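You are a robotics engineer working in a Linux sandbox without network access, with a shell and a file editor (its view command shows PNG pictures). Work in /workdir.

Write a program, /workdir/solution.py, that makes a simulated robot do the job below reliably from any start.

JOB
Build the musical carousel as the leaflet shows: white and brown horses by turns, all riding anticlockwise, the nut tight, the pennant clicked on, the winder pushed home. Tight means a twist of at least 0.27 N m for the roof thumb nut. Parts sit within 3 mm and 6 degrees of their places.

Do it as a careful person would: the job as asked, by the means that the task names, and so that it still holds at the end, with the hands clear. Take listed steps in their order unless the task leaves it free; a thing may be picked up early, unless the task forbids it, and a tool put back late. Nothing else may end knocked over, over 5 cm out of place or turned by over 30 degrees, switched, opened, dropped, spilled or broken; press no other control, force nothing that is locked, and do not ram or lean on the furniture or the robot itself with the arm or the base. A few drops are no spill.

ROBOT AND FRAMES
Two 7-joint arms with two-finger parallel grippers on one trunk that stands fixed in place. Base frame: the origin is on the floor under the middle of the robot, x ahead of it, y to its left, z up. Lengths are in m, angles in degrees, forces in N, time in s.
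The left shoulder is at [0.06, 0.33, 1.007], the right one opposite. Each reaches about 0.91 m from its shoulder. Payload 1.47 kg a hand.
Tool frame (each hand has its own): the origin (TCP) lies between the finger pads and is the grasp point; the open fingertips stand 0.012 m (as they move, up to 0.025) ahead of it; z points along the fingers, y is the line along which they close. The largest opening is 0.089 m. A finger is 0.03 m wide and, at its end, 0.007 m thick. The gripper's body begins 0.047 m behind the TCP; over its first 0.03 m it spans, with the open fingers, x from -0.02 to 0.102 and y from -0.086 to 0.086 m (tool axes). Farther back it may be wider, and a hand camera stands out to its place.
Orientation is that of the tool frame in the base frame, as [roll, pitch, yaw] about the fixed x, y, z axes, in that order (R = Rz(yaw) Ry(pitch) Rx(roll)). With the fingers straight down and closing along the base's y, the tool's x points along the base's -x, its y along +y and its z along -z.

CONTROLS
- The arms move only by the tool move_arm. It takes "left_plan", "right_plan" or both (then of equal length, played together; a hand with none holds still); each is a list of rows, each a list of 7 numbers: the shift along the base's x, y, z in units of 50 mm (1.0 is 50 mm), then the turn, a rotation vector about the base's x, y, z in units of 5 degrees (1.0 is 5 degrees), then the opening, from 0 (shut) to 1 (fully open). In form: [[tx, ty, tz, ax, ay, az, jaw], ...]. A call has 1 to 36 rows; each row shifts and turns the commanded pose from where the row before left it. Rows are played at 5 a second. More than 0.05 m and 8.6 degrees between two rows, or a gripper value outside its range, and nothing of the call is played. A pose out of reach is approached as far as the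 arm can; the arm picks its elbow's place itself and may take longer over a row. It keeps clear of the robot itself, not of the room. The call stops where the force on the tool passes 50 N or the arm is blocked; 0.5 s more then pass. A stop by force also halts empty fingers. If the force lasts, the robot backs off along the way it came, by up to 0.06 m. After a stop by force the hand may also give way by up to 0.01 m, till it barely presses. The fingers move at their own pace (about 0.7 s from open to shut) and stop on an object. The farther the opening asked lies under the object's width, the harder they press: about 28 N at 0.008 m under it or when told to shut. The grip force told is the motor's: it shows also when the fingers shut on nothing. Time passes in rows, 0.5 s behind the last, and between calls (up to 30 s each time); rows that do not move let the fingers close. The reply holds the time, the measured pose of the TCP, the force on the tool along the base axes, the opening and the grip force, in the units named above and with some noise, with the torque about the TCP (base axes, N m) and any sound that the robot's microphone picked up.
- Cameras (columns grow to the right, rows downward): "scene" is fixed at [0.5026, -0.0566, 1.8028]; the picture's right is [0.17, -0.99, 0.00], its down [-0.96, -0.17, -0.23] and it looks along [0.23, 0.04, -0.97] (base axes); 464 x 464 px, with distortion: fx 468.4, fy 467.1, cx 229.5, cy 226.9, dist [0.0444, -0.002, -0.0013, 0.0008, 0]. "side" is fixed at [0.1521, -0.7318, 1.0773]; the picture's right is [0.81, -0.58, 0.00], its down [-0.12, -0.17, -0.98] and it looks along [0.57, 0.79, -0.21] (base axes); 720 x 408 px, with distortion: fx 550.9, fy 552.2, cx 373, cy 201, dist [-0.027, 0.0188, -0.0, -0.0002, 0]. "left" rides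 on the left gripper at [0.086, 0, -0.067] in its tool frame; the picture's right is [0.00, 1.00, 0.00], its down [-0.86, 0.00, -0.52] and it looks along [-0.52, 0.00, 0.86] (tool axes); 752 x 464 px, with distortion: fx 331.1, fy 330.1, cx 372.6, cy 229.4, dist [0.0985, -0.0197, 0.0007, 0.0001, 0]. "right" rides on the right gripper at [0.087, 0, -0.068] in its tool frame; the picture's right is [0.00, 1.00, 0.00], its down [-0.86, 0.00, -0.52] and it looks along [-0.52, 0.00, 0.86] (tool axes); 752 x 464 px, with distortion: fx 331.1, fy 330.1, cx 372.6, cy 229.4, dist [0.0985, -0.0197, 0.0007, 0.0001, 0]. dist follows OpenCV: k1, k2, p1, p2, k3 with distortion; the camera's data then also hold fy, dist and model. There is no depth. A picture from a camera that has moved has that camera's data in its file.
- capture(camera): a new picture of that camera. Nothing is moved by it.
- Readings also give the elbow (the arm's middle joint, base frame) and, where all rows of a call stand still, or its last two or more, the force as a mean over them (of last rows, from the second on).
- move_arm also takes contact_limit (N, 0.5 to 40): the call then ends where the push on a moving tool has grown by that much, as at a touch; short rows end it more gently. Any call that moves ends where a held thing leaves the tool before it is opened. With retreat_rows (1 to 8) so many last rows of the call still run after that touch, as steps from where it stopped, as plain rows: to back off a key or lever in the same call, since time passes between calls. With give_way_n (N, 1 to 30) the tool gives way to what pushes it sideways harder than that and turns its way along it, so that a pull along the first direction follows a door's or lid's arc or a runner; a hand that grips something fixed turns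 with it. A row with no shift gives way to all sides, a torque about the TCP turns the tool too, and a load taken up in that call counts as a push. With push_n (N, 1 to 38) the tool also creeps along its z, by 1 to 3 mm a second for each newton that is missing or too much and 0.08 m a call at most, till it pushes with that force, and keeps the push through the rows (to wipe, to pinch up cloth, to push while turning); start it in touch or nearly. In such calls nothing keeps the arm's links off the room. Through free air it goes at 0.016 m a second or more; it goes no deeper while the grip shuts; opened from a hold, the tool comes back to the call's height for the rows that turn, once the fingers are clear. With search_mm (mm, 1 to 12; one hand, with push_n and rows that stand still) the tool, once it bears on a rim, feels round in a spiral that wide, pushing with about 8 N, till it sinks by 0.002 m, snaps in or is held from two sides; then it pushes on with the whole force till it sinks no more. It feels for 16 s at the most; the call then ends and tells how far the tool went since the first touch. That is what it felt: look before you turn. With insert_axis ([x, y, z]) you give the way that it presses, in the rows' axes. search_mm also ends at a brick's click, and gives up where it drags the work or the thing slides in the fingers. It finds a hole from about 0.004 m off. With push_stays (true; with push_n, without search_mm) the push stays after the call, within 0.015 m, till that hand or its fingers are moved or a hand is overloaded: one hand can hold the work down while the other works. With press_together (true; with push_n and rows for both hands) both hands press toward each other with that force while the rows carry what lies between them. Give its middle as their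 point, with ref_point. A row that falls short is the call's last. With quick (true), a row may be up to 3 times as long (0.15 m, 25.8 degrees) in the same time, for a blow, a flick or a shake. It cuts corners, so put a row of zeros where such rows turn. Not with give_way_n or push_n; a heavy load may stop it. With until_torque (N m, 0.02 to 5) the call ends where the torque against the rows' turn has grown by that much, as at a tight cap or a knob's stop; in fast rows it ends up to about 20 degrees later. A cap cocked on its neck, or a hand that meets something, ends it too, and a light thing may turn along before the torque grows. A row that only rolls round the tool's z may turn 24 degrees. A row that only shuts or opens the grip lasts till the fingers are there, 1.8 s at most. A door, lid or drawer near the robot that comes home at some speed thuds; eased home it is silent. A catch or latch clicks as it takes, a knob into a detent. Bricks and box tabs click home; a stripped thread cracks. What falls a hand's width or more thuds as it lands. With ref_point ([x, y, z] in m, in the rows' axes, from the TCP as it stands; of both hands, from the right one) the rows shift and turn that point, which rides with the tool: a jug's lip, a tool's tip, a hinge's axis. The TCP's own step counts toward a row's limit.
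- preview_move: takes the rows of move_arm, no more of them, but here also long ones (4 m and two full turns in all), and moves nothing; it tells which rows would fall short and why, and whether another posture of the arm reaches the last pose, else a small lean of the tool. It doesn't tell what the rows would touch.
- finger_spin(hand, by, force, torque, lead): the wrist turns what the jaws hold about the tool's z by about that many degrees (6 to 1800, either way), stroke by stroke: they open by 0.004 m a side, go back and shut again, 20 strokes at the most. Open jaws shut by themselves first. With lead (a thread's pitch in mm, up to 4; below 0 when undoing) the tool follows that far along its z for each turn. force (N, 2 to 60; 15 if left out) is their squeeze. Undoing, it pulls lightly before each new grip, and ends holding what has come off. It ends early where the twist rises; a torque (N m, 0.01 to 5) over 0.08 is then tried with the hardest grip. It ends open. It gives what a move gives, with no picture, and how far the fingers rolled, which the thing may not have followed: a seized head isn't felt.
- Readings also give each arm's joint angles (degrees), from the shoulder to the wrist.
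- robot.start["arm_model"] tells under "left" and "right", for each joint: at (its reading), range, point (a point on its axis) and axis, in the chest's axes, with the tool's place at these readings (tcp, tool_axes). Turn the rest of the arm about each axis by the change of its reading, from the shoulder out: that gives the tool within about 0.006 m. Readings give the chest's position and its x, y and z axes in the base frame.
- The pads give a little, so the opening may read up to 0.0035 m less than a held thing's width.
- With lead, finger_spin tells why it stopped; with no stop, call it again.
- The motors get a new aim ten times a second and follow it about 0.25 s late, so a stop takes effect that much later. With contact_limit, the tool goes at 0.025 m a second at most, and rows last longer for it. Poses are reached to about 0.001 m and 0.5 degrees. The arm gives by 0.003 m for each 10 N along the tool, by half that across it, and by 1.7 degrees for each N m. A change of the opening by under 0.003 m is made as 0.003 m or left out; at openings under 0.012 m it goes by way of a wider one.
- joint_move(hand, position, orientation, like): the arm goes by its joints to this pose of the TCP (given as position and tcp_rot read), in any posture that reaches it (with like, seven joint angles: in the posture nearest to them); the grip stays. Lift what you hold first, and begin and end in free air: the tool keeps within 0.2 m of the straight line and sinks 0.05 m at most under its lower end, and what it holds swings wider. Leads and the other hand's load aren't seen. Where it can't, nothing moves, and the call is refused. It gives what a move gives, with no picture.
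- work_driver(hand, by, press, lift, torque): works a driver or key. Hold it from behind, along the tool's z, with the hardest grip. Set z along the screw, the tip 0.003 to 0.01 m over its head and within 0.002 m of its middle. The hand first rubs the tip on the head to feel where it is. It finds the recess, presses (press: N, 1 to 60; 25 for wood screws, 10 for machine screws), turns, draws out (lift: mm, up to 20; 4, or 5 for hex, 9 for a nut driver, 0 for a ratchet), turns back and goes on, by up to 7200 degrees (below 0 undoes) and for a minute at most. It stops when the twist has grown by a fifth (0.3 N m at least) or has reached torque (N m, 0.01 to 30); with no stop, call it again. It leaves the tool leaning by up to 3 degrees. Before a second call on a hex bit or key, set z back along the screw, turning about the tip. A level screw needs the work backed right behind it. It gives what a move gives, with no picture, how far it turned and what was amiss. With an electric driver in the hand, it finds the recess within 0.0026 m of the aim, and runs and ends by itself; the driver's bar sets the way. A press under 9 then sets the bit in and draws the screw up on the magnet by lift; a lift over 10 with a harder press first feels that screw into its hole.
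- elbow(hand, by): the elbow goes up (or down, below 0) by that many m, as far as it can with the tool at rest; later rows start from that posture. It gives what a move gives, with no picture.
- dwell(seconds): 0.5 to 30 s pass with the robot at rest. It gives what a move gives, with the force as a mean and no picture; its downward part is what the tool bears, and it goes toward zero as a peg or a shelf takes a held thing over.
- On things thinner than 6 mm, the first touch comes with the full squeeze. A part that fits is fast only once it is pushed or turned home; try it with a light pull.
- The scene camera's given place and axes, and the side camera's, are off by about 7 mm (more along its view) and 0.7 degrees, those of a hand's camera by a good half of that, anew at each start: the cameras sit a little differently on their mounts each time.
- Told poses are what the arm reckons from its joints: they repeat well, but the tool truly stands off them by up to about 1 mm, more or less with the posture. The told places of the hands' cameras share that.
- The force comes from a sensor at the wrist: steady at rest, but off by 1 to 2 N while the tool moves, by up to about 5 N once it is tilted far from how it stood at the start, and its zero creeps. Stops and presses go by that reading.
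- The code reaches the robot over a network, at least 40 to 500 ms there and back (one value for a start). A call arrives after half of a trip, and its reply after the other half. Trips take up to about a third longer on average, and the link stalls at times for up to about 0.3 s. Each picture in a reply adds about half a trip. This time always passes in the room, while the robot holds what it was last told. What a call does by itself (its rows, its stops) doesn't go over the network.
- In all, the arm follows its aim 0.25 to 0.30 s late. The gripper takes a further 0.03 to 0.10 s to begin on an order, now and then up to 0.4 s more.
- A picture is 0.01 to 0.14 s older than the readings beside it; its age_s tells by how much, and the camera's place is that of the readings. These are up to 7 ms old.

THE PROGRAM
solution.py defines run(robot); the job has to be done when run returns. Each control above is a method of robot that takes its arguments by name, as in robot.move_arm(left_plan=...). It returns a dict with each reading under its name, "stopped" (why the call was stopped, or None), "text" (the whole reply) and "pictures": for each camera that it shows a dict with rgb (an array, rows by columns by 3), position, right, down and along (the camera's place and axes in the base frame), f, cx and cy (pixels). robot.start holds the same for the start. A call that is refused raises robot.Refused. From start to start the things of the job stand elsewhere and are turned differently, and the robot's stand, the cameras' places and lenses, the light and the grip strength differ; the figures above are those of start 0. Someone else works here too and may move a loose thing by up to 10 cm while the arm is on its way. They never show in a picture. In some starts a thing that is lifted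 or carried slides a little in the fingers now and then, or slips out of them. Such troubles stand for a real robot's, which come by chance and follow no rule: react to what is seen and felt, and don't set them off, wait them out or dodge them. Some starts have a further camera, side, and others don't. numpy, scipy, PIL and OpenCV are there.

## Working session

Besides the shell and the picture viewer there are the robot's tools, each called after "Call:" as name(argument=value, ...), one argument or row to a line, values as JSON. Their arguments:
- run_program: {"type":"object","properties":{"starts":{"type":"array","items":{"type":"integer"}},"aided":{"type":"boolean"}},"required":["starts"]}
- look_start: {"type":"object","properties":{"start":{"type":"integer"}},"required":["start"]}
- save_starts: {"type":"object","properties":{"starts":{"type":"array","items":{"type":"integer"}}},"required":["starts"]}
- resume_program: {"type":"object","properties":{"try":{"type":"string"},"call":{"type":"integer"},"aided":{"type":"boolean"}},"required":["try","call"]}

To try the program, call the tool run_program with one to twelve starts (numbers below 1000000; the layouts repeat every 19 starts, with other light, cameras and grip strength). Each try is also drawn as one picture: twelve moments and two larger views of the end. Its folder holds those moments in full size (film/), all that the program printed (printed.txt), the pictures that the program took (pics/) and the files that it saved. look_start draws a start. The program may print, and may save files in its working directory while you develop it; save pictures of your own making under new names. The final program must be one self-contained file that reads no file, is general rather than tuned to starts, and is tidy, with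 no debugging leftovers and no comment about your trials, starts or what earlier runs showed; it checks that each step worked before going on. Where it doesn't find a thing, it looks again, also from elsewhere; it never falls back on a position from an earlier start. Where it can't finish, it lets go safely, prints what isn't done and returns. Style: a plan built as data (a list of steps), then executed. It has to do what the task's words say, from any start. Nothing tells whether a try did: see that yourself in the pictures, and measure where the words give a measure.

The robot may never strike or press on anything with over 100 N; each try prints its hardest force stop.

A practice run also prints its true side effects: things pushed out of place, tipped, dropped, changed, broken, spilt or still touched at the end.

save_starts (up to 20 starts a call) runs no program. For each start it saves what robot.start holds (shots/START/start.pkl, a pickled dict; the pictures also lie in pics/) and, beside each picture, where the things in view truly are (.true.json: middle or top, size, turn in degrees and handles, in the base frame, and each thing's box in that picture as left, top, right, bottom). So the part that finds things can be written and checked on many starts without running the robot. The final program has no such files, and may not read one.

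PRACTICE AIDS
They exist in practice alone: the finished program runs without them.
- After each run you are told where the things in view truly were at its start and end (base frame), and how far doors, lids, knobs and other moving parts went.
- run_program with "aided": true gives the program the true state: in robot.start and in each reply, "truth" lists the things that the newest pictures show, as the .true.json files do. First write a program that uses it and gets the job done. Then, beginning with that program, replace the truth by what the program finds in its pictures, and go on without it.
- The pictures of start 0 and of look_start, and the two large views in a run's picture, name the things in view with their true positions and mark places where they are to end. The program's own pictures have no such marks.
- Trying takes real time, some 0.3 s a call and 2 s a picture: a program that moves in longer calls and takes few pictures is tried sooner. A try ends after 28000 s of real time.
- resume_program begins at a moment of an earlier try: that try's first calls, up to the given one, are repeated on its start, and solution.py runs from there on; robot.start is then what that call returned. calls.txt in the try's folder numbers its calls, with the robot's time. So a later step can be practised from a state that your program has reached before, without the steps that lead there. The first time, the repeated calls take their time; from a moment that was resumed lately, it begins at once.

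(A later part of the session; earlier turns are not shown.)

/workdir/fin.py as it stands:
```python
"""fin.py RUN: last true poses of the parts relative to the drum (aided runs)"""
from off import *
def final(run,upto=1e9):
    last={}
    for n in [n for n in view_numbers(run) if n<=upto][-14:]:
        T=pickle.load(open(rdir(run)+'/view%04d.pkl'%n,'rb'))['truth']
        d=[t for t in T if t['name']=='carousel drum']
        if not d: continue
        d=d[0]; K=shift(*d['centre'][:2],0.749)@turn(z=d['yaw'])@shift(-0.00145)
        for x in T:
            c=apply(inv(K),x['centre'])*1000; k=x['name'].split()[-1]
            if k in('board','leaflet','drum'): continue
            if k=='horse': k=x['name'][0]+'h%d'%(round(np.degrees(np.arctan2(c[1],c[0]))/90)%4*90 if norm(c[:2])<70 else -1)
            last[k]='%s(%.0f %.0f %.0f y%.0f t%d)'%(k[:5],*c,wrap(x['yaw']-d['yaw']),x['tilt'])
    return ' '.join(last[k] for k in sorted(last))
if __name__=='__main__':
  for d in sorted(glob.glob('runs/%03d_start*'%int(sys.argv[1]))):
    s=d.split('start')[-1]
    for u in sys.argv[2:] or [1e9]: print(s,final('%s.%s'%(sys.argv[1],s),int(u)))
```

```bash
cd /workdir && cat src/d_arm.py
```

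```text
# ---------------------------------------------------------------- the arms

WIDEST = 89 * MM
STILL = [0] * 6
HAND_CAMERA = shift(0.0865, 0, -0.068) @ turn(z=90) @ turn(x=-31.13)


class Trouble(Exception):
    """A step didn't go as it should."""


class Shortfall(Trouble):
    """A step was done, but could be done better; nothing has gone astray."""

    def __init__(self, text, bearable=False):
        super().__init__(text)
        self.bearable = bearable


class NoGrip(Trouble):
    """A part can't be taken as it lies."""


def leaning(heading, tilt):
    """The tool turned so that its fingers point down and by `tilt` toward `heading`.

    The hand's camera looks toward `heading`, 31 degrees higher than the fingers.
    """
    return turn(z=heading) @ turn(y=180 - tilt)


def heading_of(pose):
    return yaw_of(pose @ turn(y=180))


def looking_at(point, heading, tilt, distance):
    """The tool's pose that has the point in the middle of the hand camera's picture."""
    return shift(*point) @ leaning(heading, tilt) @ shift(*-apply(HAND_CAMERA, distance * UP))


def fingertips(opening):
    """How far the fingertips stand ahead of the TCP: the fingers swing on 55 mm links."""
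    return np.sqrt(0.055 ** 2 - (0.0355 - (WIDEST - opening) / 2) ** 2) - 0.030


def slabs(*levels):
    return Block([(x, y, z) for xs, ys, z in levels for x in xs for y in ys], HIDDEN)


@lru_cache(maxsize=None)
def gripper_solids(opening_mm):
    """The fingers, their links, the body with the box on its back, the camera and its stalk."""
    half, tip = opening_mm / 2, fingertips(opening_mm * MM) / MM
    solids = []
    for s in (-1, 1):
        solids += [slabs(((-15, 15), (s * half, s * (half + 7.5)), tip),
                         ((-15, 15), (s * half, s * (half + 16)), tip - 40)),
                   slabs(((-16, 16), (s * half, s * (half + 20)), tip - 38),
                         ((-16, 16), (s * 14, s * (60 + 0.6 * half)), -42),
                         ((-16, 16), (s * 14, s * (60 + 0.6 * half)), -70))]
    return solids + [slabs(((-20, 29), (-53, 53), -47), ((-38, 38), (-48, 48), -155)),
                     slabs(((-40, 40), (-52, 40), -155), ((-40, 40), (-52, 40), -230)),
                     box((-58, -30), (-35, 35), (-122, -84), HIDDEN),
                     upright([(71, -86), (98, -69), (109, -90), (83, -107)], (-14, 14), HIDDEN),
                     upright([(34, -131), (34, -119), (76, -93), (82, -101)], (-6, 6), HIDDEN)]


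def underside(pose, opening, load=None):
    """The height of the lowest point of the gripper and its load."""
    solids = gripper_solids(round(opening / MM)) + ([load] if load else [])
    return (np.concatenate([solid.corners for solid in solids]) @ pose[2, :3]).min() + pose[2, 3]


def envelope(part):
    directions = unit(np.array(np.meshgrid(*[np.arange(-2, 3)] * 3)).reshape(3, -1).T)
    return Block(part.surface[np.unique((part.surface @ directions.T).argmax(axis=0))] / MM, ANY, part.local)


def strain(joints):
    """From 0 to 1 as the elbow or the wrist nears the end of its easy range."""
    return np.abs((joints[3:] - [95, 0, 86, 0]) / [67, 120, 64, 165]).max()


class Chain:
    """An arm's joints, to tell which poses it reaches at ease with the elbow up."""

    def __init__(self, start, side):
        model = start["arm_model"][side]
        chest = shift(*start["chest position"])
        chest[:3, :3] = np.array(start["chest axes"]).T
        self.at = np.array(model["at"])
        self.points = apply(chest, model["point"])
        self.axes = unit(np.array(model["axis"]) @ chest[:3, :3].T)
        self.tool = chest @ shift(*model["tcp"])
        self.tool[:3, :3] = chest[:3, :3] @ np.array(model["tool_axes"]).T

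    def forward(self, joints):
        turns = Rotation.from_rotvec(self.axes * np.radians(joints - self.at)[:, None]).as_matrix()
        pose, points, axes = np.eye(4), [], []
        for point, axis, rotation in zip(self.points, self.axes, turns):
            points.append(apply(pose, point))
            axes.append(pose[:3, :3] @ axis)
            joint = shift(*(point - rotation @ point))
            joint[:3, :3] = rotation
            pose = pose @ joint
        return pose @ self.tool, np.array(points), np.array(axes)

    def bearing(self, pose):
        """The direction from the shoulder to the wrist."""
        x, y, _ = apply(pose, -0.247 * UP) - self.points[0]
        return np.degrees(np.arctan2(y, x))

    def wound(self, pose):
        """The tool's heading, counted so that it never passes the last joint's stop."""
        return self.bearing(pose) + wrap(heading_of(pose) - self.bearing(pose) - 180)

    def posture(self, pose, seed=None):
        """Joint angles for the pose, or None where the arm would be stretched or cramped."""
        sense, bearing = np.sign(self.axes[0, 2]), self.bearing(pose)
        joints = np.array([sense * bearing, 30, 0, 85, 0, 65, sense * (bearing - self.wound(pose))]
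                          if seed is None else seed, float)
        for _ in range(20):
            now, points, axes = self.forward(joints)
            error = np.r_[pose[:3, 3] - now[:3, 3], 0.3 * np.radians(rotvec(pose @ inv(now)))]
            if norm(error) < 0.5 * MM:
                return joints if strain(joints) < 1 else None
            effect = np.r_[np.cross(axes, now[:3, 3] - points).T, 0.3 * axes.T] * [1, 1, 0, 1, 1, 1, 1]
            step = effect.T @ np.linalg.solve(effect @ effect.T + 1e-4 * np.eye(6), error)
            joints += np.degrees(step) * min(1, 0.4 / np.abs(step).max())
        return None


class Hand:
    """One arm with its gripper and camera.  `error` is how the tool was last seen off its told pose."""

    def __init__(self, robot, side):
        self.robot, self.side = robot, side
        self.chain, self.camera = Chain(robot.start, side), Camera()
        self.outward = 1 if side == "left" else -1
        self.rest = shift(0.5, 0.48 * self.outward, 1.03) @ leaning(-120 * self.outward, 0)
        self.error, self.held, self.gripped, self.heard = np.eye(4), None, 0.0, ""
        self.take_in(robot.start)
        self.opening = self.width

    def read(self, name):
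        return np.array(self.reply[f"{self.side}_{name}"], float)

    def take_in(self, reply):
        self.reply = reply
        self.heard += str(reply.get("heard") or "")
        self.told, self.width = shift(*self.read("position")), float(self.read("width"))
        self.told[:3, :3] = Rotation.from_euler("xyz", self.read("tcp_rot"), degrees=True).as_matrix()

    @property
    def pose(self):
        return self.error @ self.told

    @property
    def gripper(self):
        return Body("gripper", gripper_solids(round(self.width / MM)), self.pose)

    @property
    def forearm(self):
        elbow, _, wrist = self.chain.forward(self.read("joint angles"))[1][3:6]
        length, pose = norm(wrist - elbow) / MM, shift(*elbow)
        pose[:3, :3] = Rotation.align_vectors(wrist - elbow, UP)[0].as_matrix()
        profile = [(0, -60, HIDDEN), (60, -40, HIDDEN), (60, length + 40, HIDDEN), (0, length + 60)]
        return Body("forearm", [Lathe(profile)], pose, spacing=0.02)

    @property
    def load(self):
        """A block round what the hand holds, in the tool's frame."""
        return envelope(self.held) if self.held else None

    def bringing(self, pose):
        """The tool's pose that has the held part at this pose."""
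        return pose @ inv(self.held.local)

    def play(self, rows, **options):
        """Plays the rows; tells why they were cut short, or None."""
        jaw = float(np.clip(self.opening / WIDEST, 0, 1))
        for first in range(0, len(rows), 36):
            plan = [[float(value) for value in row] + [jaw] for row in rows[first:first + 36]]
            self.take_in(self.robot.move_arm(**{f"{self.side}_plan": plan}, **options))
            if self.held and self.width < self.gripped - 5 * MM:
                part, self.held = self.held, None
                part.attach(None if part.parent is self else part.parent)
                raise Trouble(f"the {part.name} slipped out of the fingers")
            if self.reply["stopped"]:
                return self.reply["stopped"]
        return None

    def move(self, *goals, pace=0.045, spin=8.5, pause=0, **options):
        """Goes straight from goal to goal, in rows of `pace` m and `spin` degrees at most."""
        rows = []
        for start, goal in zip((self.pose, *goals), goals):
            move, twist = goal[:3, 3] - start[:3, 3], rotvec(goal @ inv(start))
            count = int(max(norm(move) / pace, norm(twist) / spin)) + 1
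            rows += [[*move / count / 0.05, *twist / count / 5]] * count
        return self.play(rows + [STILL] * pause, **options)

    def settle(self, goal, point=(0, 0, 0)):
        """Goes to a nearby pose, with this point of the tool's frame as exactly as the arm's steps allow."""
        if np.abs(rotvec(goal @ inv(self.pose))).max() > 0.5:
            self.move(goal, pace=0.01, pause=1)
        for gain in (1, 0.8, 0.6, 0.6):
            off = apply(goal, point) - apply(self.pose, point)
            if norm(off) < 0.6 * MM:
                break
            self.move(shift(*gain * off) @ self.pose, pace=0.01, pause=1)

    def circle(self, point, goal):
        """Goes round the upright through the point to a pose."""
        angle = self.chain.wound(self.pose) - self.chain.wound(goal)
        yaws = np.linspace(angle, 0, 2 + int(abs(angle) / 7.5))[1:]
        self.move(*[shift(*point) @ turn(z=yaw) @ shift(*-point) @ goal for yaw in yaws], pause=1)
        self.move(goal, pause=1)

    def feel(self, goal):
        """Goes slowly to a nearby pose; tells whether nothing stood in the way."""
        return any(not self.move(goal, pace=0.005, contact_limit=4) or norm((goal - self.pose)[:3, 3]) < 1.5 * MM
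                   for _ in range(2))

    def torque_about(self, point):
        """The torque on the tool about the upright through the point."""
        return (self.read("ft_torque") + np.cross(self.pose[:3, 3] - point, self.read("force")))[2]

    def jaws(self, opening):
        self.opening = opening
        self.play([STILL] * 2)

    def swing(self, goal):
        """Goes to a pose in free air by the joints, which also sets the elbow upright."""
        angles = Rotation.from_matrix(goal[:3, :3]).as_euler("xyz", degrees=True)
        self.take_in(self.robot.joint_move(hand=self.side, position=goal[:3, 3].tolist(),
                                           orientation=angles.tolist(),
                                           like=self.chain.posture(goal).tolist()))

    def look(self):
        picture = self.robot.capture(camera=self.side)["pictures"][self.side]
        fingers = Body("fingers", gripper_solids(round(self.width / MM))[:5], self.told)
        return View(picture, self.camera, [fingers], self.told @ HAND_CAMERA)

    def clearance(self, pose, opening, points, joints=None, load=None):
        """The least distance of the gripper, its load and the forearm from the points, up to 0.05 m."""
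        solids = gripper_solids(round(opening / MM)) + ([load] if load else [])
        local = apply(inv(pose), points[((points - apply(pose, -0.07 * UP)) ** 2).sum(axis=1) < 0.24 ** 2])
        least = 0.05
        for solid in solids:
            near = local[((local - solid.centre) ** 2).sum(axis=1) < (solid.radius + least) ** 2]
            least = min(least, solid.distance(near))
        if joints is not None:
            elbow, _, wrist = self.chain.forward(joints)[1][3:6]
            arm = np.linspace(elbow, wrist, 8)
            high = points[points[:, 2] > arm[:, 2].min() - 0.12][::3]
            least = min(least, norm(high[:, None] - arm).min(initial=1.0) - 0.07)
        return least

    def between(self, start, goal, pace=0.03):
        """Poses on the straight way, turning the way round that the wrist allows."""
        swing = self.chain.wound(goal) - self.chain.wound(start)
        lean = rotvec(inv(turn(z=swing) @ start) @ goal)
        move = goal[:3, 3] - start[:3, 3]
        count = int(np.ceil(max(norm(move) / pace, (abs(swing) + norm(lean)) / 7.9) - 1e-6))
        upright_start = shift(*-start[:3, 3]) @ start
        return [shift(*(start[:3, 3] + share * move)) @ turn(z=share * swing) @ upright_start
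                @ turn(*share * lean) for share in np.arange(1, count + 1) / max(count, 1)]

    def route(self, goal, points):
        """The shortest way to the goal over some stops in free air that keeps clear of the points, or None."""
        start, load = self.pose, self.load
        margins = [self.clearance(end, self.opening, points, self.chain.posture(end), load) - 2 * MM
                   for end in (start, goal)]
        floor = min(FELT_HEIGHT + 0.015, *[underside(end, self.opening, load) - 2 * MM for end in (start, goal)])

        def passable(poses):
            joints = None
            for pose in poses:
                margin = min(0.02, *[least + 0.15 * max(0, norm(pose[:3, 3] - end[:3, 3]) - 0.04)
                                     for least, end in zip(margins, (start, goal))])
                joints = self.chain.posture(pose, joints)
                if (joints is None and norm((pose - start)[:3, 3]) > 0.03 or underside(pose, self.opening, load) < floor
                        or self.clearance(pose, self.opening, points, joints, load) < margin):
                    return False
            return True

        stops = []
        for end in (start, goal):
            stops += [shift(*rise * way) @ end for rise in (0.04, 0.09, 0.15, 0.22) for way in (UP, -end[:3, 2])]
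            for place in product((0.54, 0.62), self.outward * np.array([-0.1, 0.05, 0.2, 0.35]), (0.9, 1.0, 1.08)):
                stops += [shift(*(place - end[:3, 3])) @ end, shift(*place) @ leaning(heading_of(end), 0)]
        stops = [start, goal] + [stop for stop in stops if passable([stop])]
        spots = np.array([[*stop[:3, 3], self.chain.wound(stop) / 300, stop[2, 0] / 5] for stop in stops])
        lengths, legs = norm(spots[:, None] - spots) + 0.03, {}
        for _ in range(400):
            before, path = dijkstra(lengths, indices=0, return_predecessors=True)[1], [1]
            while path[0] > 0:
                path.insert(0, before[path[0]])
            if path[0] < 0:
                break
            for a, b in zip(path, path[1:]):
                if (a, b) not in legs:
                    legs[a, b] = passable(self.between(stops[a], stops[b], 0.012))
                    lengths[a, b] *= legs[a, b]
                    lengths[[stop for stop in (a, b) if stop > 1 and not legs[a, b]]] *= 1.1
            if all(legs[leg] for leg in zip(path, path[1:])):
                return [pose for a, b in zip(path, path[1:]) for pose in self.between(stops[a], stops[b]) + [stops[b]]]
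        return None
```

```bash
cd /workdir && python fin.py 36; cat lg.sh st.sh; W=170 ./st.sh 36 PRINT
```

```text
42 bh270(-1 -44 107 y2 t3) bh90(-3 45 107 y-178 t3) colum(0 0 116 y0 t0) cover(0 0 47 y-2 t0) movem(30 1 25 y0 t0) nut(0 0 212 y13 t0) penna(7 0 236 y0 t0) platf(-1 0 64 y1 t0) roof(0 0 179 y1 t0) wh0(43 2 107 y90 t3) wh180(-47 -0 107 y-88 t3) winde(74 1 24 y0 t3)
43 bh270(2 -43 107 y1 t3) bh90(-2 47 107 y-180 t3) colum(0 -0 116 y0 t0) cover(0 -0 47 y0 t0) movem(31 1 25 y-1 t0) nut(0 -0 212 y10 t0) penna(7 -1 236 y-3 t0) platf(0 -0 64 y0 t0) roof(0 -0 179 y0 t0) wh0(45 3 107 y90 t3) wh180(-45 -2 107 y-90 t3) winde(74 -1 24 y0 t2)
44 bh270(3 -45 107 y2 t3) bh90(-4 45 107 y-180 t3) colum(0 0 116 y0 t0) cover(-1 -1 47 y0 t0) movem(29 1 25 y0 t0) nut(-1 0 212 y10 t0) penna(6 -0 236 y2 t0) platf(-1 0 64 y1 t0) roof(0 0 179 y1 t0) wh0(42 1 107 y91 t3) wh180(-46 -3 107 y-86 t3) winde(73 -0 24 y0 t2)
45 bh270(2 -44 107 y5 t3) bh90(2 44 107 y-178 t3) colum(0 0 116 y-1 t0) cover(0 0 47 y0 t0) movem(30 -1 25 y-1 t0) nut(-1 0 212 y11 t0) penna(6 -0 236 y-2 t0) platf(-1 0 64 y-1 t0) roof(0 0 179 y-1 t0) wh0(46 0 107 y89 t3) wh180(-44 -0 107 y-88 t3) winde(73 -0 24 y0 t2)
46 bh270(2 -47 107 y2 t3) bh90(-4 44 107 y-178 t3) colum(-1 -0 116 y-1 t0) cover(-1 -0 47 y0 t0) movem(29 -0 25 y-1 t0) nut(-1 -0 212 y9 t0) penna(6 -1 236 y-3 t0) platf(-1 -0 64 y1 t0) roof(-1 -0 179 y1 t0) wh0(44 3 107 y90 t3) wh180(-45 -4 107 y-87 t3) winde(74 -0 24 y0 t2)
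47 bh270(4 -46 107 y2 t3) bh90(-3 45 107 y-178 t3) colum(0 -0 116 y2 t0) cover(0 -0 47 y0 t0) movem(29 0 25 y-1 t0) nut(0 -0 212 y-2 t0) penna(7 0 236 y-2 t0) platf(0 -0 64 y2 t0) roof(0 -0 179 y0 t0) wh0(45 3 107 y91 t3) wh180(-42 -3 107 y-85 t3) winde(74 -0 24 y0 t2)
48 bh270(-2 -42 107 y2 t3) bh90(-1 48 107 y-180 t3) colum(-1 1 116 y0 t0) cover(-1 1 47 y0 t0) movem(29 0 25 y0 t0) nut(-1 0 212 y12 t0) penna(6 0 236 y-2 t0) platf(-1 0 64 y-1 t0) roof(-1 0 179 y0 t0) wh0(44 2 107 y90 t3) wh180(-46 -1 107 y-90 t3) winde(73 0 24 y0 t2)
49 bh270(-2 -43 107 y6 t9) bh90(-2 46 101 y175 t9) colum(-1 0 113 y-2 t6) cover(4 -3 45 y0 t6) movem(36 -5 25 y-1 t6) nut(-9 7 209 y8 t6) penna(-3 7 233 y-1 t6) platf(3 -3 61 y0 t6) roof(-6 5 176 y0 t6) wh0(43 2 107 y90 t9) wh180(-47 1 101 y-79 t9) winde(90 -6 26 y0 t92)
50 bh270(2 -45 107 y3 t0) bh90(-2 45 107 y-178 t2) colum(0 -0 116 y0 t0) cover(0 -0 47 y0 t0) movem(30 0 25 y-1 t0) nut(0 -0 212 y3 t0) penna(7 0 236 y-1 t0) platf(0 -0 64 y1 t0) roof(0 -0 179 y0 t0) wh0(45 4 107 y90 t3) wh180(-44 -4 107 y-87 t3) winde(74 -0 24 y0 t2)
54 bh270(2 -45 107 y-2 t3) bh90(-1 43 107 y-177 t3) colum(0 -0 116 y0 t0) cover(0 -0 47 y0 t0) movem(30 0 25 y-2 t0) nut(0 -0 212 y7 t0) penna(7 0 236 y0 t0) platf(0 -0 64 y-1 t0) roof(0 -0 179 y-2 t0) wh0(46 1 107 y90 t3) wh180(-44 -3 107 y-90 t3) winde(74 -0 24 y0 t2)
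#!/bin/bash
# lg.sh RUN[.START] [from-pattern]: compact log
r=${1%%.*}; s=${1#*.}; [ "$s" = "$1" ] && s='*'
sed -n "/${2:-.}/,\$p" /workdir/runs/$(printf %03d $r)_start$s/log.txt | sed 's/ q\[[^]]*\]//; s/ r\[[^]]*\]//; s/move_ //; s/contact_limit/cl/' | sed 's/ F\[[^]]*\] M/ M/' | grep -v ' capture ' | cut -c1-${W:-230}
#!/bin/bash
# st.sh RUN [pattern]: grep all starts of a run
for d in /workdir/runs/$(printf %03d $1)_start*; do echo "== ${d##*_}"; grep -E "${2:-PRINT|FOUND|Error|TWISTS|END|REFUSED}" $d/log.txt | cut -c1-${W:-150}; done
== start42
PRINT Once more, since the second white horse slipped out of the fingers.
PRINT Once more, since the second white horse has shifted too far in the fingers.
PRINT Once more, since the second white horse has shifted too far in the fingers.
PRINT Once more, since the left hand was stopped on its way.
PRINT Once more, since the right hand fell short of its aim.
PRINT Once more, since the winder has shifted too far in the fingers.
PRINT Once more, since the drum is not to be found.
PRINT Once more, since the drum is not to be found.
PRINT Once more, since the drum is not to be found.
PRINT Once more, since the drum is not to be found.
PRINT Once more, since the drum is not to be found.
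PRINT Stopped, since the drum is not to be found.
PRINT Not done: push home the winder, level the winder.
== start43
PRINT Once more, since the first white horse sits 0.4 mm and 4.7 degrees off.
PRINT Once more, since the right hand fell short of its aim.
PRINT Once more, since the winder sits 0.8 mm and 5.5 degrees off.
PRINT Once more, since the winder sits 1.3 mm and 4.9 degrees off.
PRINT The carousel is built.
== start44
PRINT Once more, since the roof slipped out of the fingers.
PRINT Once more, since the pennant sits 0.7 mm and 6.7 degrees off.
PRINT Once more, since the pennant sits 0.6 mm and 7.1 degrees off.
PRINT Once more, since the right hand fell short of its aim.
PRINT Once more, since the pennant sits 0.5 mm and 6.6 degrees off.
PRINT Once more, since the right hand fell short of its aim.
PRINT Once more, since the pennant sits 0.5 mm and 7.4 degrees off.
PRINT Once more, since the winder sits 0.7 mm and 4.2 degrees off.
PRINT The carousel is built.
== start45
PRINT Once more, since the cover isn't where it was.
PRINT Once more, since the platform slipped out of the fingers.
PRINT Once more, since the winder has shifted too far in the fingers.
PRINT Once more, since the winder sits 1.3 mm and 4.4 degrees off.
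PRINT The carousel is built.
== start46
PRINT Once more, since the fingers didn't get hold of the movement.
PRINT Once more, since the first white horse sits 0.8 mm and 4.2 degrees off.
PRINT Once more, since the right hand fell short of its aim.
PRINT Once more, since the winder sits 0.9 mm and 4.3 degrees off.
PRINT The carousel is built.
== start47
PRINT Once more, since the pennant sits 2.2 mm and 1.1 degrees off.
PRINT Once more, since the winder sits 0.7 mm and 4.5 degrees off.
PRINT Once more, since the winder sits 0.6 mm and 4.7 degrees off.
PRINT Once more, since the winder sits 0.7 mm and 4.9 degrees off.
PRINT The carousel is built.
== start48
PRINT Once more, since the first white horse sits 0.8 mm and 4.6 degrees off.
PRINT Once more, since the right hand fell short of its aim.
PRINT Once more, since the left hand fell short of its aim.
PRINT Once more, since the winder sits 0.1 mm and 4.5 degrees off.
PRINT The carousel is built.
== start49
PRINT Once more, since the winder has shifted too far in the fingers.
PRINT Once more, since the winder slipped out of the fingers.
PRINT Once more, since the right hand fell short of its aim.
PRINT Once more, since the drum is not to be found.
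PRINT Once more, since the drum is not to be found.
PRINT Once more, since the drum is not to be found.
PRINT Stopped, since the drum is not to be found.
PRINT Not done: push home the winder, level the winder.
== start50
PRINT Once more, since the cover slipped out of the fingers.
PRINT Once more, since the pennant sits 0.7 mm and 11.2 degrees off.
PRINT Once more, since the left hand fell short of its aim.
PRINT Once more, since the winder sits 0.6 mm and 4.9 degrees off.
PRINT The carousel is built.
== start54
PRINT Once more, since the first white horse sits 0.7 mm and 5.1 degrees off.
PRINT Once more, since the right hand fell short of its aim.
PRINT Once more, since the nut sits 2.3 mm and 0.6 degrees off.
PRINT Once more, since the nut sits 2.3 mm and 0.4 degrees off.
PRINT The carousel is built.
```

```bash
cd /workdir && n=$(grep -n "STEP push home" runs/036_start49/log.txt | sed -n 2p | cut -d: -f1); tail -n +$n runs/036_start49/log.txt | sed 's/ q\[[^]]*\]//; s/ r\[[^]]*\]//; s/move_ //; s/contact_limit/cl/' | grep -v ' capture ' | grep -v "^LOCATE" | cut -c1-200 | head -110
```

```text
STEP push home the winder right heading 180 tilt 35 [23.42 -0.00 17.90 | -0.00 -145.00 yaw 180.00]
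 #537 r n12 t1040 p[710.2 -129.1 839.8] F[-0.2 -0.4 0.4] M[0.04 -0.28 0.04] T[0. -0.02 -0.07] w50.1 g0
TAKE winder [1.11 1.95 -0.05 | 0.24 0.68 yaw 1.25] err [0.86 -0.33 0.32 | -0.03 -0.05 yaw -0.03] dru 77/187 cov 97/27 pla 71/173 col 85/90 fwhor 62/56 swhor 67/286 fbhor 68/97 sbhor 68/95 win 48/69
TRUE winder [0.714, -0.073, 0.772] off [-0.01 -0.31 -0.58] yaw -90.0 believed -90.1 tilt 12 [0.766, 0.779]
 #539 r n3 t1042 p[714.6 -116.1 820. ] F[-0.3 -0.4 0.2] T[0.01 -0.03 -0.09] w43.9 g0
 #540 r n8 {'cl': 4} t1044 p[713.2 -96.2 791.1] F[-0.3 -0.6 0.3] T[0.03 -0.03 -0.09] w43.9 g0
 #541 r n2 t1045 p[713.6 -95.5 791.3] F[-0.5 -0.6 0.3] T[0.02 -0.05 -0.1 ] w43.9 g0
 #542 r n2 t1047 p[713.6 -95.5 791.2] F[-0.4 -0.5 0.3] M[-0.42 -0.57 0.28] T[0.01 -0.06 -0.1 ] w28.3 g28
 #543 l n36 t1055 p[579.4 -74.5 892.7] F[-0.7 0.5 -1.3] T[-0.07 -0.18 -0.02] w88.8 g0
 #544 l n1 t1056 p[579.5 -74.3 892.9] F[-0.8 0.4 -1.1] M[-0.79 0.47 -1.27] T[-0.06 -0.18 -0.01] w88.8 g0
CHECKPOINT 544 lined winder cpu 109
REFIT [0.23 0.2 0.18 0.31 0.09 0.2 0.3 0.29 0.23 0.17 0.18 0.18 0.21 0.16 0.24 0.17 0.18 0.3 0.31 0.3 0.2 0.12 0.27 0.22]
SIGHT [1.19 3.32 0.05 | 0.75 10.29 yaw -10.66] base [-1.24 -0.82 -0.02 | 0.00 0.00 yaw -0.48] [0.31, 0.18, 0.29, 0.82]
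TRUE winder [0.713, -0.073, 0.772] off [-4.49 0.64 -0.65] yaw -90.0 believed -100.9 tilt 11 [0.766, 0.779]
 #547 r n3 t1059 p[712.8 -92.8 793.6] F[0.3 -0.7 -2. ] T[0.05 -0.07 -0.3 ] w28.9 g28
 #548 r n2 t1060 p[712.2 -92.5 795.5] F[1.1 -1.5 -3.2] T[-0.01 -0.09 -0.32] w28.9 g29
 #549 r n2 t1061 p[713. -92.3 794.7] F[0.7 -3.1 -2.6] T[-0.03 -0.09 -0.25] w28.9 g28
 #550 r n2 t1062 p[713. -92.2 794.6] F[0.7 -2.9 -2.7] T[-0.04 -0.09 -0.27] w28.9 g28
 #551 r n2 t1063 p[712.1 -91.7 795.7] F[1.2 -2.7 -2.7] T[-0.04 -0.09 -0.31] w28.9 g28
 #552 r n5 t1064 p[711.7 -88.9 794.8] F[0.4 -3.1 -2.6] T[-0.03 -0.06 -0.17] w28.9 g28
AT [2.14 2.60 -0.09 | -0.05 -0.28 yaw 0.20] [710.30 5.17 748.55 | 0.00 0.00 yaw -90.79]
 #554 r n7 t1067 p[711. -109.7 795.6] F[-0.1 1.1 -3. ] M[-0.2 1.01 -3.1 ] T[0.02 -0.06 -0.14] w28.9 g28
REFIT [0.2 0.19 0.23 0.14 0.15 0.18 0.19 0.16 0.19 0.17 0.18 0.16 0.17 0.17 0.14 0.21 0.22 0.2 0.2 0.16 0.19 0.19 0.15 0.1 ]
SIGHT [6.33 0.01 3.70 | 0.82 -3.82 yaw 4.88] base [-0.03 -0.32 -0.02 | 0.00 0.00 yaw -0.20] [0.2, 0.35, 0.13, 0.11]
TRUE winder [0.709, -0.092, 0.774] off [-2.18 5.58 -2.89] yaw -87.0 believed -85.6 tilt 12 [0.768, 0.781]
CHECKPOINT 556 trouble cpu 113
 #557 r n2 t1070 p[711. -111.5 796.2] F[-0.3 1.7 -3. ] T[0.02 -0.02 -0.07] w28.9 g28
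 #558 r n3 {'cl': 4} t1071 p[710.7 -121.5 795.6] F[-0.2 2.3 -3.2] T[-0.01 -0.04 -0.1 ] w28.9 g28
 #559 r n4 t1073 p[713.1 -88.4 810.8] F[-0.9 -3.1 -2.2] M[-0.82 -2.44 -2.37] T[-0.07 -0.01 -0.01] w28.9 g28
 #560 r n5 {'cl': 4} t1075 p[712.9 -84.3 794.1] F[0.3 0.4 -2.3] T[0. -0.01 -0.08] w28.9 g28 STOP stopped in row 5 (right hand): touch
 #561 r n1 {'cl': 4} t1076 p[713.1 -85.7 793.8] F[-0.3 -2.2 -2.3] T[-0.09 -0.04 -0.07] w28.9 g28 STOP stopped in row 1 (right hand): touch
PRINT Once more, since the winder has shifted too far in the fingers.
 #562 l n2 t1077 p[579.5 -74.4 892.8] F[-0.6 0.6 -1.1] M[-0.62 0.38 -1.34] T[-0.08 -0.16 -0.03] w88.8 g0
 #563 r n2 t1078 p[712.9 -84.9 794.4] F[-0.3 -0.3 0.3] M[-0.35 -0.83 -0.42] T[0. -0.02 -0.08] w37.2 g0
 #564 r n12 {'cl': 8} t1081 p[716.2 -113.8 847. ] F[-0.4 -0.2 0.1] T[0. -0.04 -0.09] w37.2 g0
 #565 l n36 t1089 p[503. 447.4 1023. ] F[-0.1 0.2 -0.2] T[-0.02 -0.03 0.02] w88.8 g0
 #566 l n4 t1090 p[499.3 478.5 1028.8] F[0.5 0.5 -0.3] M[0.31 0.41 -0.13] T[-0.06 0.08 0.01] w88.8 g0
 #567 r n18 t1095 p[500.8 -480.1 1031. ] F[-0.6 -0.4 0.3] M[-0.76 -0.58 0.22] T[0.04 -0.09 -0.05] w37.2 g0
 #568 l n36 t1104 p[567.3 3. 881.5] F[-1.7 1. -1.4] T[-0.03 -0.3 -0.16] w88.8 g0
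 #569 l n7 t1106 p[635.4 -112.8 833.8] F[-1.5 0.5 -1.5] M[-1.14 0.46 -1.45] T[0.03 -0.3 -0.11] w88.8 g0
 #570 r n16 t1110 p[734.2 -165.5 924.5] F[-0.4 -0.3 -0.1] M[-0.38 -0.34 0.33] T[0.03 -0.04 -0.07] w88.8 g0
REFIT [0.41 0.46 0.5 0.48 0.46 0.46 0.49 0.46 0.46 0.46 0.5 0.49 0.5 0.51 0.46 0.46 0.48 0.46 0.47 0.46 0.48 0.47 0.45 0.46]
LEFT winder [-0.07 0.08 -0.90 | -15.23 4.38 yaw -1.19] dru 53/400 cov 71/153 pla 66/460 roo 75/201 col 77/173 fwhor 54/71 swhor 72/467 fbhor 83/286 sbhor 57/176 win 81/83
TRUE winder [0.712, -0.065, 0.773] off [-0.82 0.31 1.34] yaw -89.0 believed -90.6 tilt 17 [0.765, 0.78]
TRUE drum [0.711, 0.007, 0.854] off [-0.96 0.48 -0.15] yaw -89.0 believed -89.4 tilt 0 [0.749, 0.96]
 #573 l n2 t1113 p[635.1 -112.9 833.8] F[-1.8 0.8 -1.4] M[-1.76 0.57 -1.4 ] T[0. -0.31 -0.15] w88.8 g0
 #574 r n2 t1114 p[734.3 -165.9 924.7] F[-0.3 -0.3 -0.1] M[-0.33 -0.42 -0.13] T[0.03 -0.03 -0.06] w88.8 g0
 #575 l n36 t1122 p[507.5 413.7 1009.6] F[0.1 -0.1 -0.1] T[0.02 0.02 0.02] w88.8 g0
 #576 l n7 t1124 p[501. 478.4 1029.1] F[-0.1 0.7 0. ] M[0. 0.6 -0.02] T[-0.1 -0.02 0.01] w88.8 g0
 #577 r n16 t1128 p[500.5 -480. 1030.8] F[-0.3 -0.3 0.1] M[-0.62 -0.58 0.23] T[0.01 -0.03 -0.04] w88.8 g0
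 #578 l n23 t1134 p[672. 178.4 908.7] F[0.4 0.3 -0.2] M[0.69 0.16 -0.26] T[-0.04 0.06 0.01] w88.8 g0
 #580 l n13 t1138 p[622.1 174.6 915.8] F[0.1 0.6 -0.1] M[0.09 0.27 -0.28] T[-0.08 0. 0.01] w88.8 g0
 #582 l n35 t1146 p[691.2 197.9 939.1] F[-0.1 0.4 0. ] M[-0.08 0.38 -0.03] T[-0.05 -0.02 0.01] w88.8 g0
 #584 l n10 t1149 p[599.1 166. 890.6] F[0.5 0.6 -1.2] M[0.43 0.52 -1.03] T[-0.14 0.03 -0.03] w88.8 g0
 #586 l n22 t1155 p[654.9 188.2 958.5] F[-0.6 0.7 -0.8] M[-0.52 0.44 -0.57] T[-0.08 -0.13 -0.03] w88.8 g0
 #588 l n14 t1159 p[500.7 479.4 1030. ] F[0. 0.6 0.2] M[-0.21 0.77 0.1 ] T[-0.08 -0.01 0.01] w88.8 g0
 #589 r n23 t1164 p[670.8 -179.5 911.3] F[-0.5 -0.4 0.2] M[-0.4 -0.26 0.1 ] T[0.03 -0.07 -0.06] w88.8 g0
 #591 r n13 t1168 p[620.9 -176.1 914.6] F[-0.5 -0.5 0.4] M[-0.65 -0.47 0.3 ] T[0.06 -0.06 -0.03] w88.8 g0
 #593 r n35 t1176 p[690.4 -199.3 937.6] F[-0.7 -0.3 0.3] M[-0.65 -0.3 0.18] T[0.02 -0.1 -0.04] w88.8 g0
 #595 r n10 t1179 p[599. -166.4 891.7] F[-0.4 -0.4 0.2] M[-0.41 -0.45 0.23] T[0.02 -0.03 -0.05] w88.8 g0
 #597 r n22 t1185 p[654.9 -188.7 959.5] F[-0.5 -0.3 0. ] M[-0.44 -0.34 0.17] T[0.02 -0.07 -0.02] w88.8 g0
 #599 r n14 t1189 p[500.1 -480.2 1030.5] F[-0.2 -0.1 0.3] M[-0.56 -0.5 0.23] T[-0.02 -0.02 -0.04] w88.8 g0
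REFIT [0.89 0.85]
STEP push home the winder right heading 180 tilt 35 [23.42 -0.00 17.90 | -0.00 -145.00 yaw 180.00]
 #600 r n18 t1194 p[713.4 -123. 840.4] F[-0.3 -0.5 0.3] M[-0.17 -0.13 0.16] T[0. -0.03 -0.09] w49.7 g0
TAKE winder [0.49 0.99 0.01 | -0.29 -0.63 yaw 0.45] err [1.13 -0.49 0.34 | 0.04 -0.05 yaw -0.03] dru 77/188 cov 98/28 pla 69/182 col 81/90 fwhor 59/39 swhor 64/282 fbhor 70/113 sbhor 61/88 win 37/72
TRUE winder [0.712, -0.065, 0.773] off [-0.79 0.31 0.45] yaw -89.0 believed -89.4 tilt 17 [0.765, 0.78]
 #602 r n3 t1196 p[712.8 -108. 819.8] F[-0.2 -0.6 0.2] T[0.03 -0.02 -0.08] w43.6 g0
 #603 r n7 {'cl': 4} t1198 p[712.5 -88.9 791. ] F[0.1 -0.2 0.1] T[-0.02 0.02 -0.05] w43.6 g0
 #604 r n2 t1198 p[712.9 -88.1 790.9] F[-0.2 -0.5 0. ] T[0.03 -0.02 -0.07] w43.6 g0
 #605 r n2 t1200 p[712.3 -89. 790.9] F[-0.1 -0.2 0.1] T[0. 0. -0.06] w43.6 g0
 #606 r n2 t1200 p[712.9 -88.1 791.8] F[-0.2 -0.3 0.2] T[-0.01 -0.01 -0.07] w43.6 g0
 #607 r n2 t1202 p[712.3 -87.4 791.9] F[-0.4 -0.4 0.2] T[0.01 -0.03 -0.09] w43.6 g0
 #608 r n2 t1203 p[712.4 -87.9 791.2] F[-0.8 -0.2 0. ] M[-0.81 -0.29 0.12] T[0.01 -0.04 -0.09] w27.9 g28
 #609 l n36 t1211 p[576.7 -66.3 889.5] F[-0.9 0.6 -1.3] T[-0.08 -0.22 -0.03] w88.8 g0
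 #610 l n1 t1212 p[576.9 -66. 889.7] F[-0.9 0.3 -1. ] M[-0.83 0.52 -1.15] T[-0.03 -0.2 -0.01] w88.8 g0
CHECKPOINT 610 lined winder cpu 125
REFIT [0.21 0.17 0.16 0.12 0.08 0.14 0.21 0.21 0.2 0.15 0.17 0.15 0.25 0.15 0.17 0.17 0.18 0.19 0.11 0.17 0.17 0.15 0.11 0.14]
SIGHT [0.16 -1.38 7.08 | 0.32 -7.56 yaw 4.71] base [-0.96 -0.88 -0.04 | 0.00 0.00 yaw 0.11] [0.25, 0.32, 0.27, 0.81]
TRUE winder [0.712, -0.065, 0.773] off [1.04 -0.05 -6.66] yaw -91.0 believed -84.7 tilt 19 [0.765, 0.78]
 #613 r n4 t1215 p[711.4 -99.2 789.3] F[-0.9 8.4 7.9] T[0.26 0. 0.01] w27.9 g28
 #614 r n3 t1216 p[712. -114.3 778. ] F[-1.4 4.3 6.8] T[0.05 -0.01 0.01] w27.9 g28
 #615 r n2 t1217 p[712.4 -112.6 780.8] F[-4.1 1.5 9.7] T[0.02 0.01 0.01] w27.9 g28
 #616 r n2 t1218 p[712.5 -110.8 783.4] F[-3.8 0.9 12.4] T[0.11 0. -0.01] w27.9 g28
 #617 r n2 t1219 p[712.9 -110.2 784.3] F[-5.7 -0.9 15.1] T[0.13 0.02 0.07] w27.9 g28
 #618 r n5 t1221 p[712.5 -110.7 777.8] F[-3.8 -2.6 8.3] T[0.07 -0.02 -0.03] w6.0 g27
CHECKPOINT 618 trouble cpu 127
PRINT Once more, since the winder slipped out of the fingers.
 #619 l n2 t1222 p[577.1 -66.4 890. ] F[-1.1 0.4 -1.4] M[-1.06 0.39 -1.34] T[-0.06 -0.25 -0.02] w88.8 g0
 #620 r n2 t1224 p[712.5 -111. 778.1] F[-0.4 -0.2 1.6] M[-0.51 -0.01 1.66] T[-0.06 -0.01 -0.08] w14.0 g0
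 #621 r n13 {'cl': 8} t1227 p[708.7 -149.5 816.9] F[-0.2 0. 0.2] T[-0.05 -0.01 -0.09] w14.0 g0
 #622 l n36 t1235 p[500.5 479.7 1029.8] F[0.1 0.3 0.2] T[-0.05 0.02 0.01] w88.8 g0
 #623 l n1 t1236 p[500.3 479.8 1029.6] F[0.2 0. 0.2] M[0.2 0.03 0.24] T[-0.01 0.02 0.01] w88.8 g0
 #624 r n17 t1240 p[500.1 -479.3 1031.6] F[-0.4 -0.3 0.1] M[-0.64 -0.66 0.14] T[0.03 -0.04 -0.05] w14.0 g0
 #625 l n36 t1249 p[568.2 1.8 881.6] F[-1.6 0.6 -1.4] T[0.01 -0.29 -0.13] w88.8 g0
 #626 l n7 t1251 p[638.7 -111. 835.1] F[-1.6 0.6 -1. ] M[-1.22 0.31 -1.19] T[-0.01 -0.26 -0.14] w88.8 g0
FOLLOW 0.18 > 0.32 [0.00 0.00 0.00 | 0.00 0.00 yaw -0.00] [73.60 -0.03 23.95 | -0.41 1.28 yaw -0.27]
REFIT [0.25 0.23 0.24 0.24 0.24 0.24 0.24 0.23 0.24 0.24 0.24 0.24 0.23 0.23 0.24 0.24 0.24 0.23 0.23 0.23 0.24 0.25 0.24 0.21]
LEFT winder [-0.85 -0.93 -1.79 | -2.22 2.10 yaw -4.06] dru 18/297 cov 32/95 pla 19/296 roo 28/22 col 46/128 fwhor 38/22 swhor 35/282 fbhor 36/122 sbhor 42/107 win 28/59
TRUE winder [0.714, -0.086, 0.772] off [4. -22.35 1.28] yaw -93.0 believed -94.2 tilt 91 [0.756, 0.787]
TRUE drum [0.716, -0.006, 0.854] off [4.9 -13.4 -0.09] yaw -92.0 believed -90.1 tilt 0 [0.749, 0.96]
 #629 l n2 t1257 p[638.4 -111.1 834.1] F[-1.7 0.6 -0.8] M[-1.63 0.61 -1.02] T[-0.01 -0.25 -0.13] w88.8 g0
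 #630 r n2 t1258 p[500.5 -479.3 1031.4] F[-0.9 -0.4 0. ] M[-0.78 -0.39 0.09] T[0.02 -0.13 -0.05] w22.0 g0
 #631 l n36 t1266 p[506.6 413.5 1010.6] F[0.5 0. 0.2] T[0. 0.07 0.02] w88.8 g0
 #632 l n7 t1268 p[500.7 478.3 1030. ] F[0. 0. -0.2] M[0.08 0.39 -0.06] T[0. -0.01 0.01] w88.8 g0
 #633 l n23 t1274 p[671.1 180.3 909.7] F[0.4 0.1 -0.6] M[0.55 0. -0.46] T[-0.03 0.06 0. ] w88.8 g0
 #635 l n13 t1278 p[622.9 175. 914.9] F[0. 0.4 0.1] M[-0.1 0.3 0.24] T[-0.05 0.01 0.01] w88.8 g0
 #637 l n35 t1286 p[692.1 197.8 938.5] F[0.1 0. 0. ] M[0.22 0.11 0.02] T[0. 0.02 0.01] w88.8 g0
 #639 l n10 t1289 p[599.5 165. 891. ] F[0.4 -0.1 -1. ] M[0.48 0.07 -1.12] T[-0.02 0.02 0. ] w88.8 g0
 #641 l n22 t1295 p[655.4 187. 961. ] F[-0.6 0.4 -1. ] M[-0.57 0.48 -0.8 ] T[-0.03 -0.14 -0.02] w88.8 g0
```

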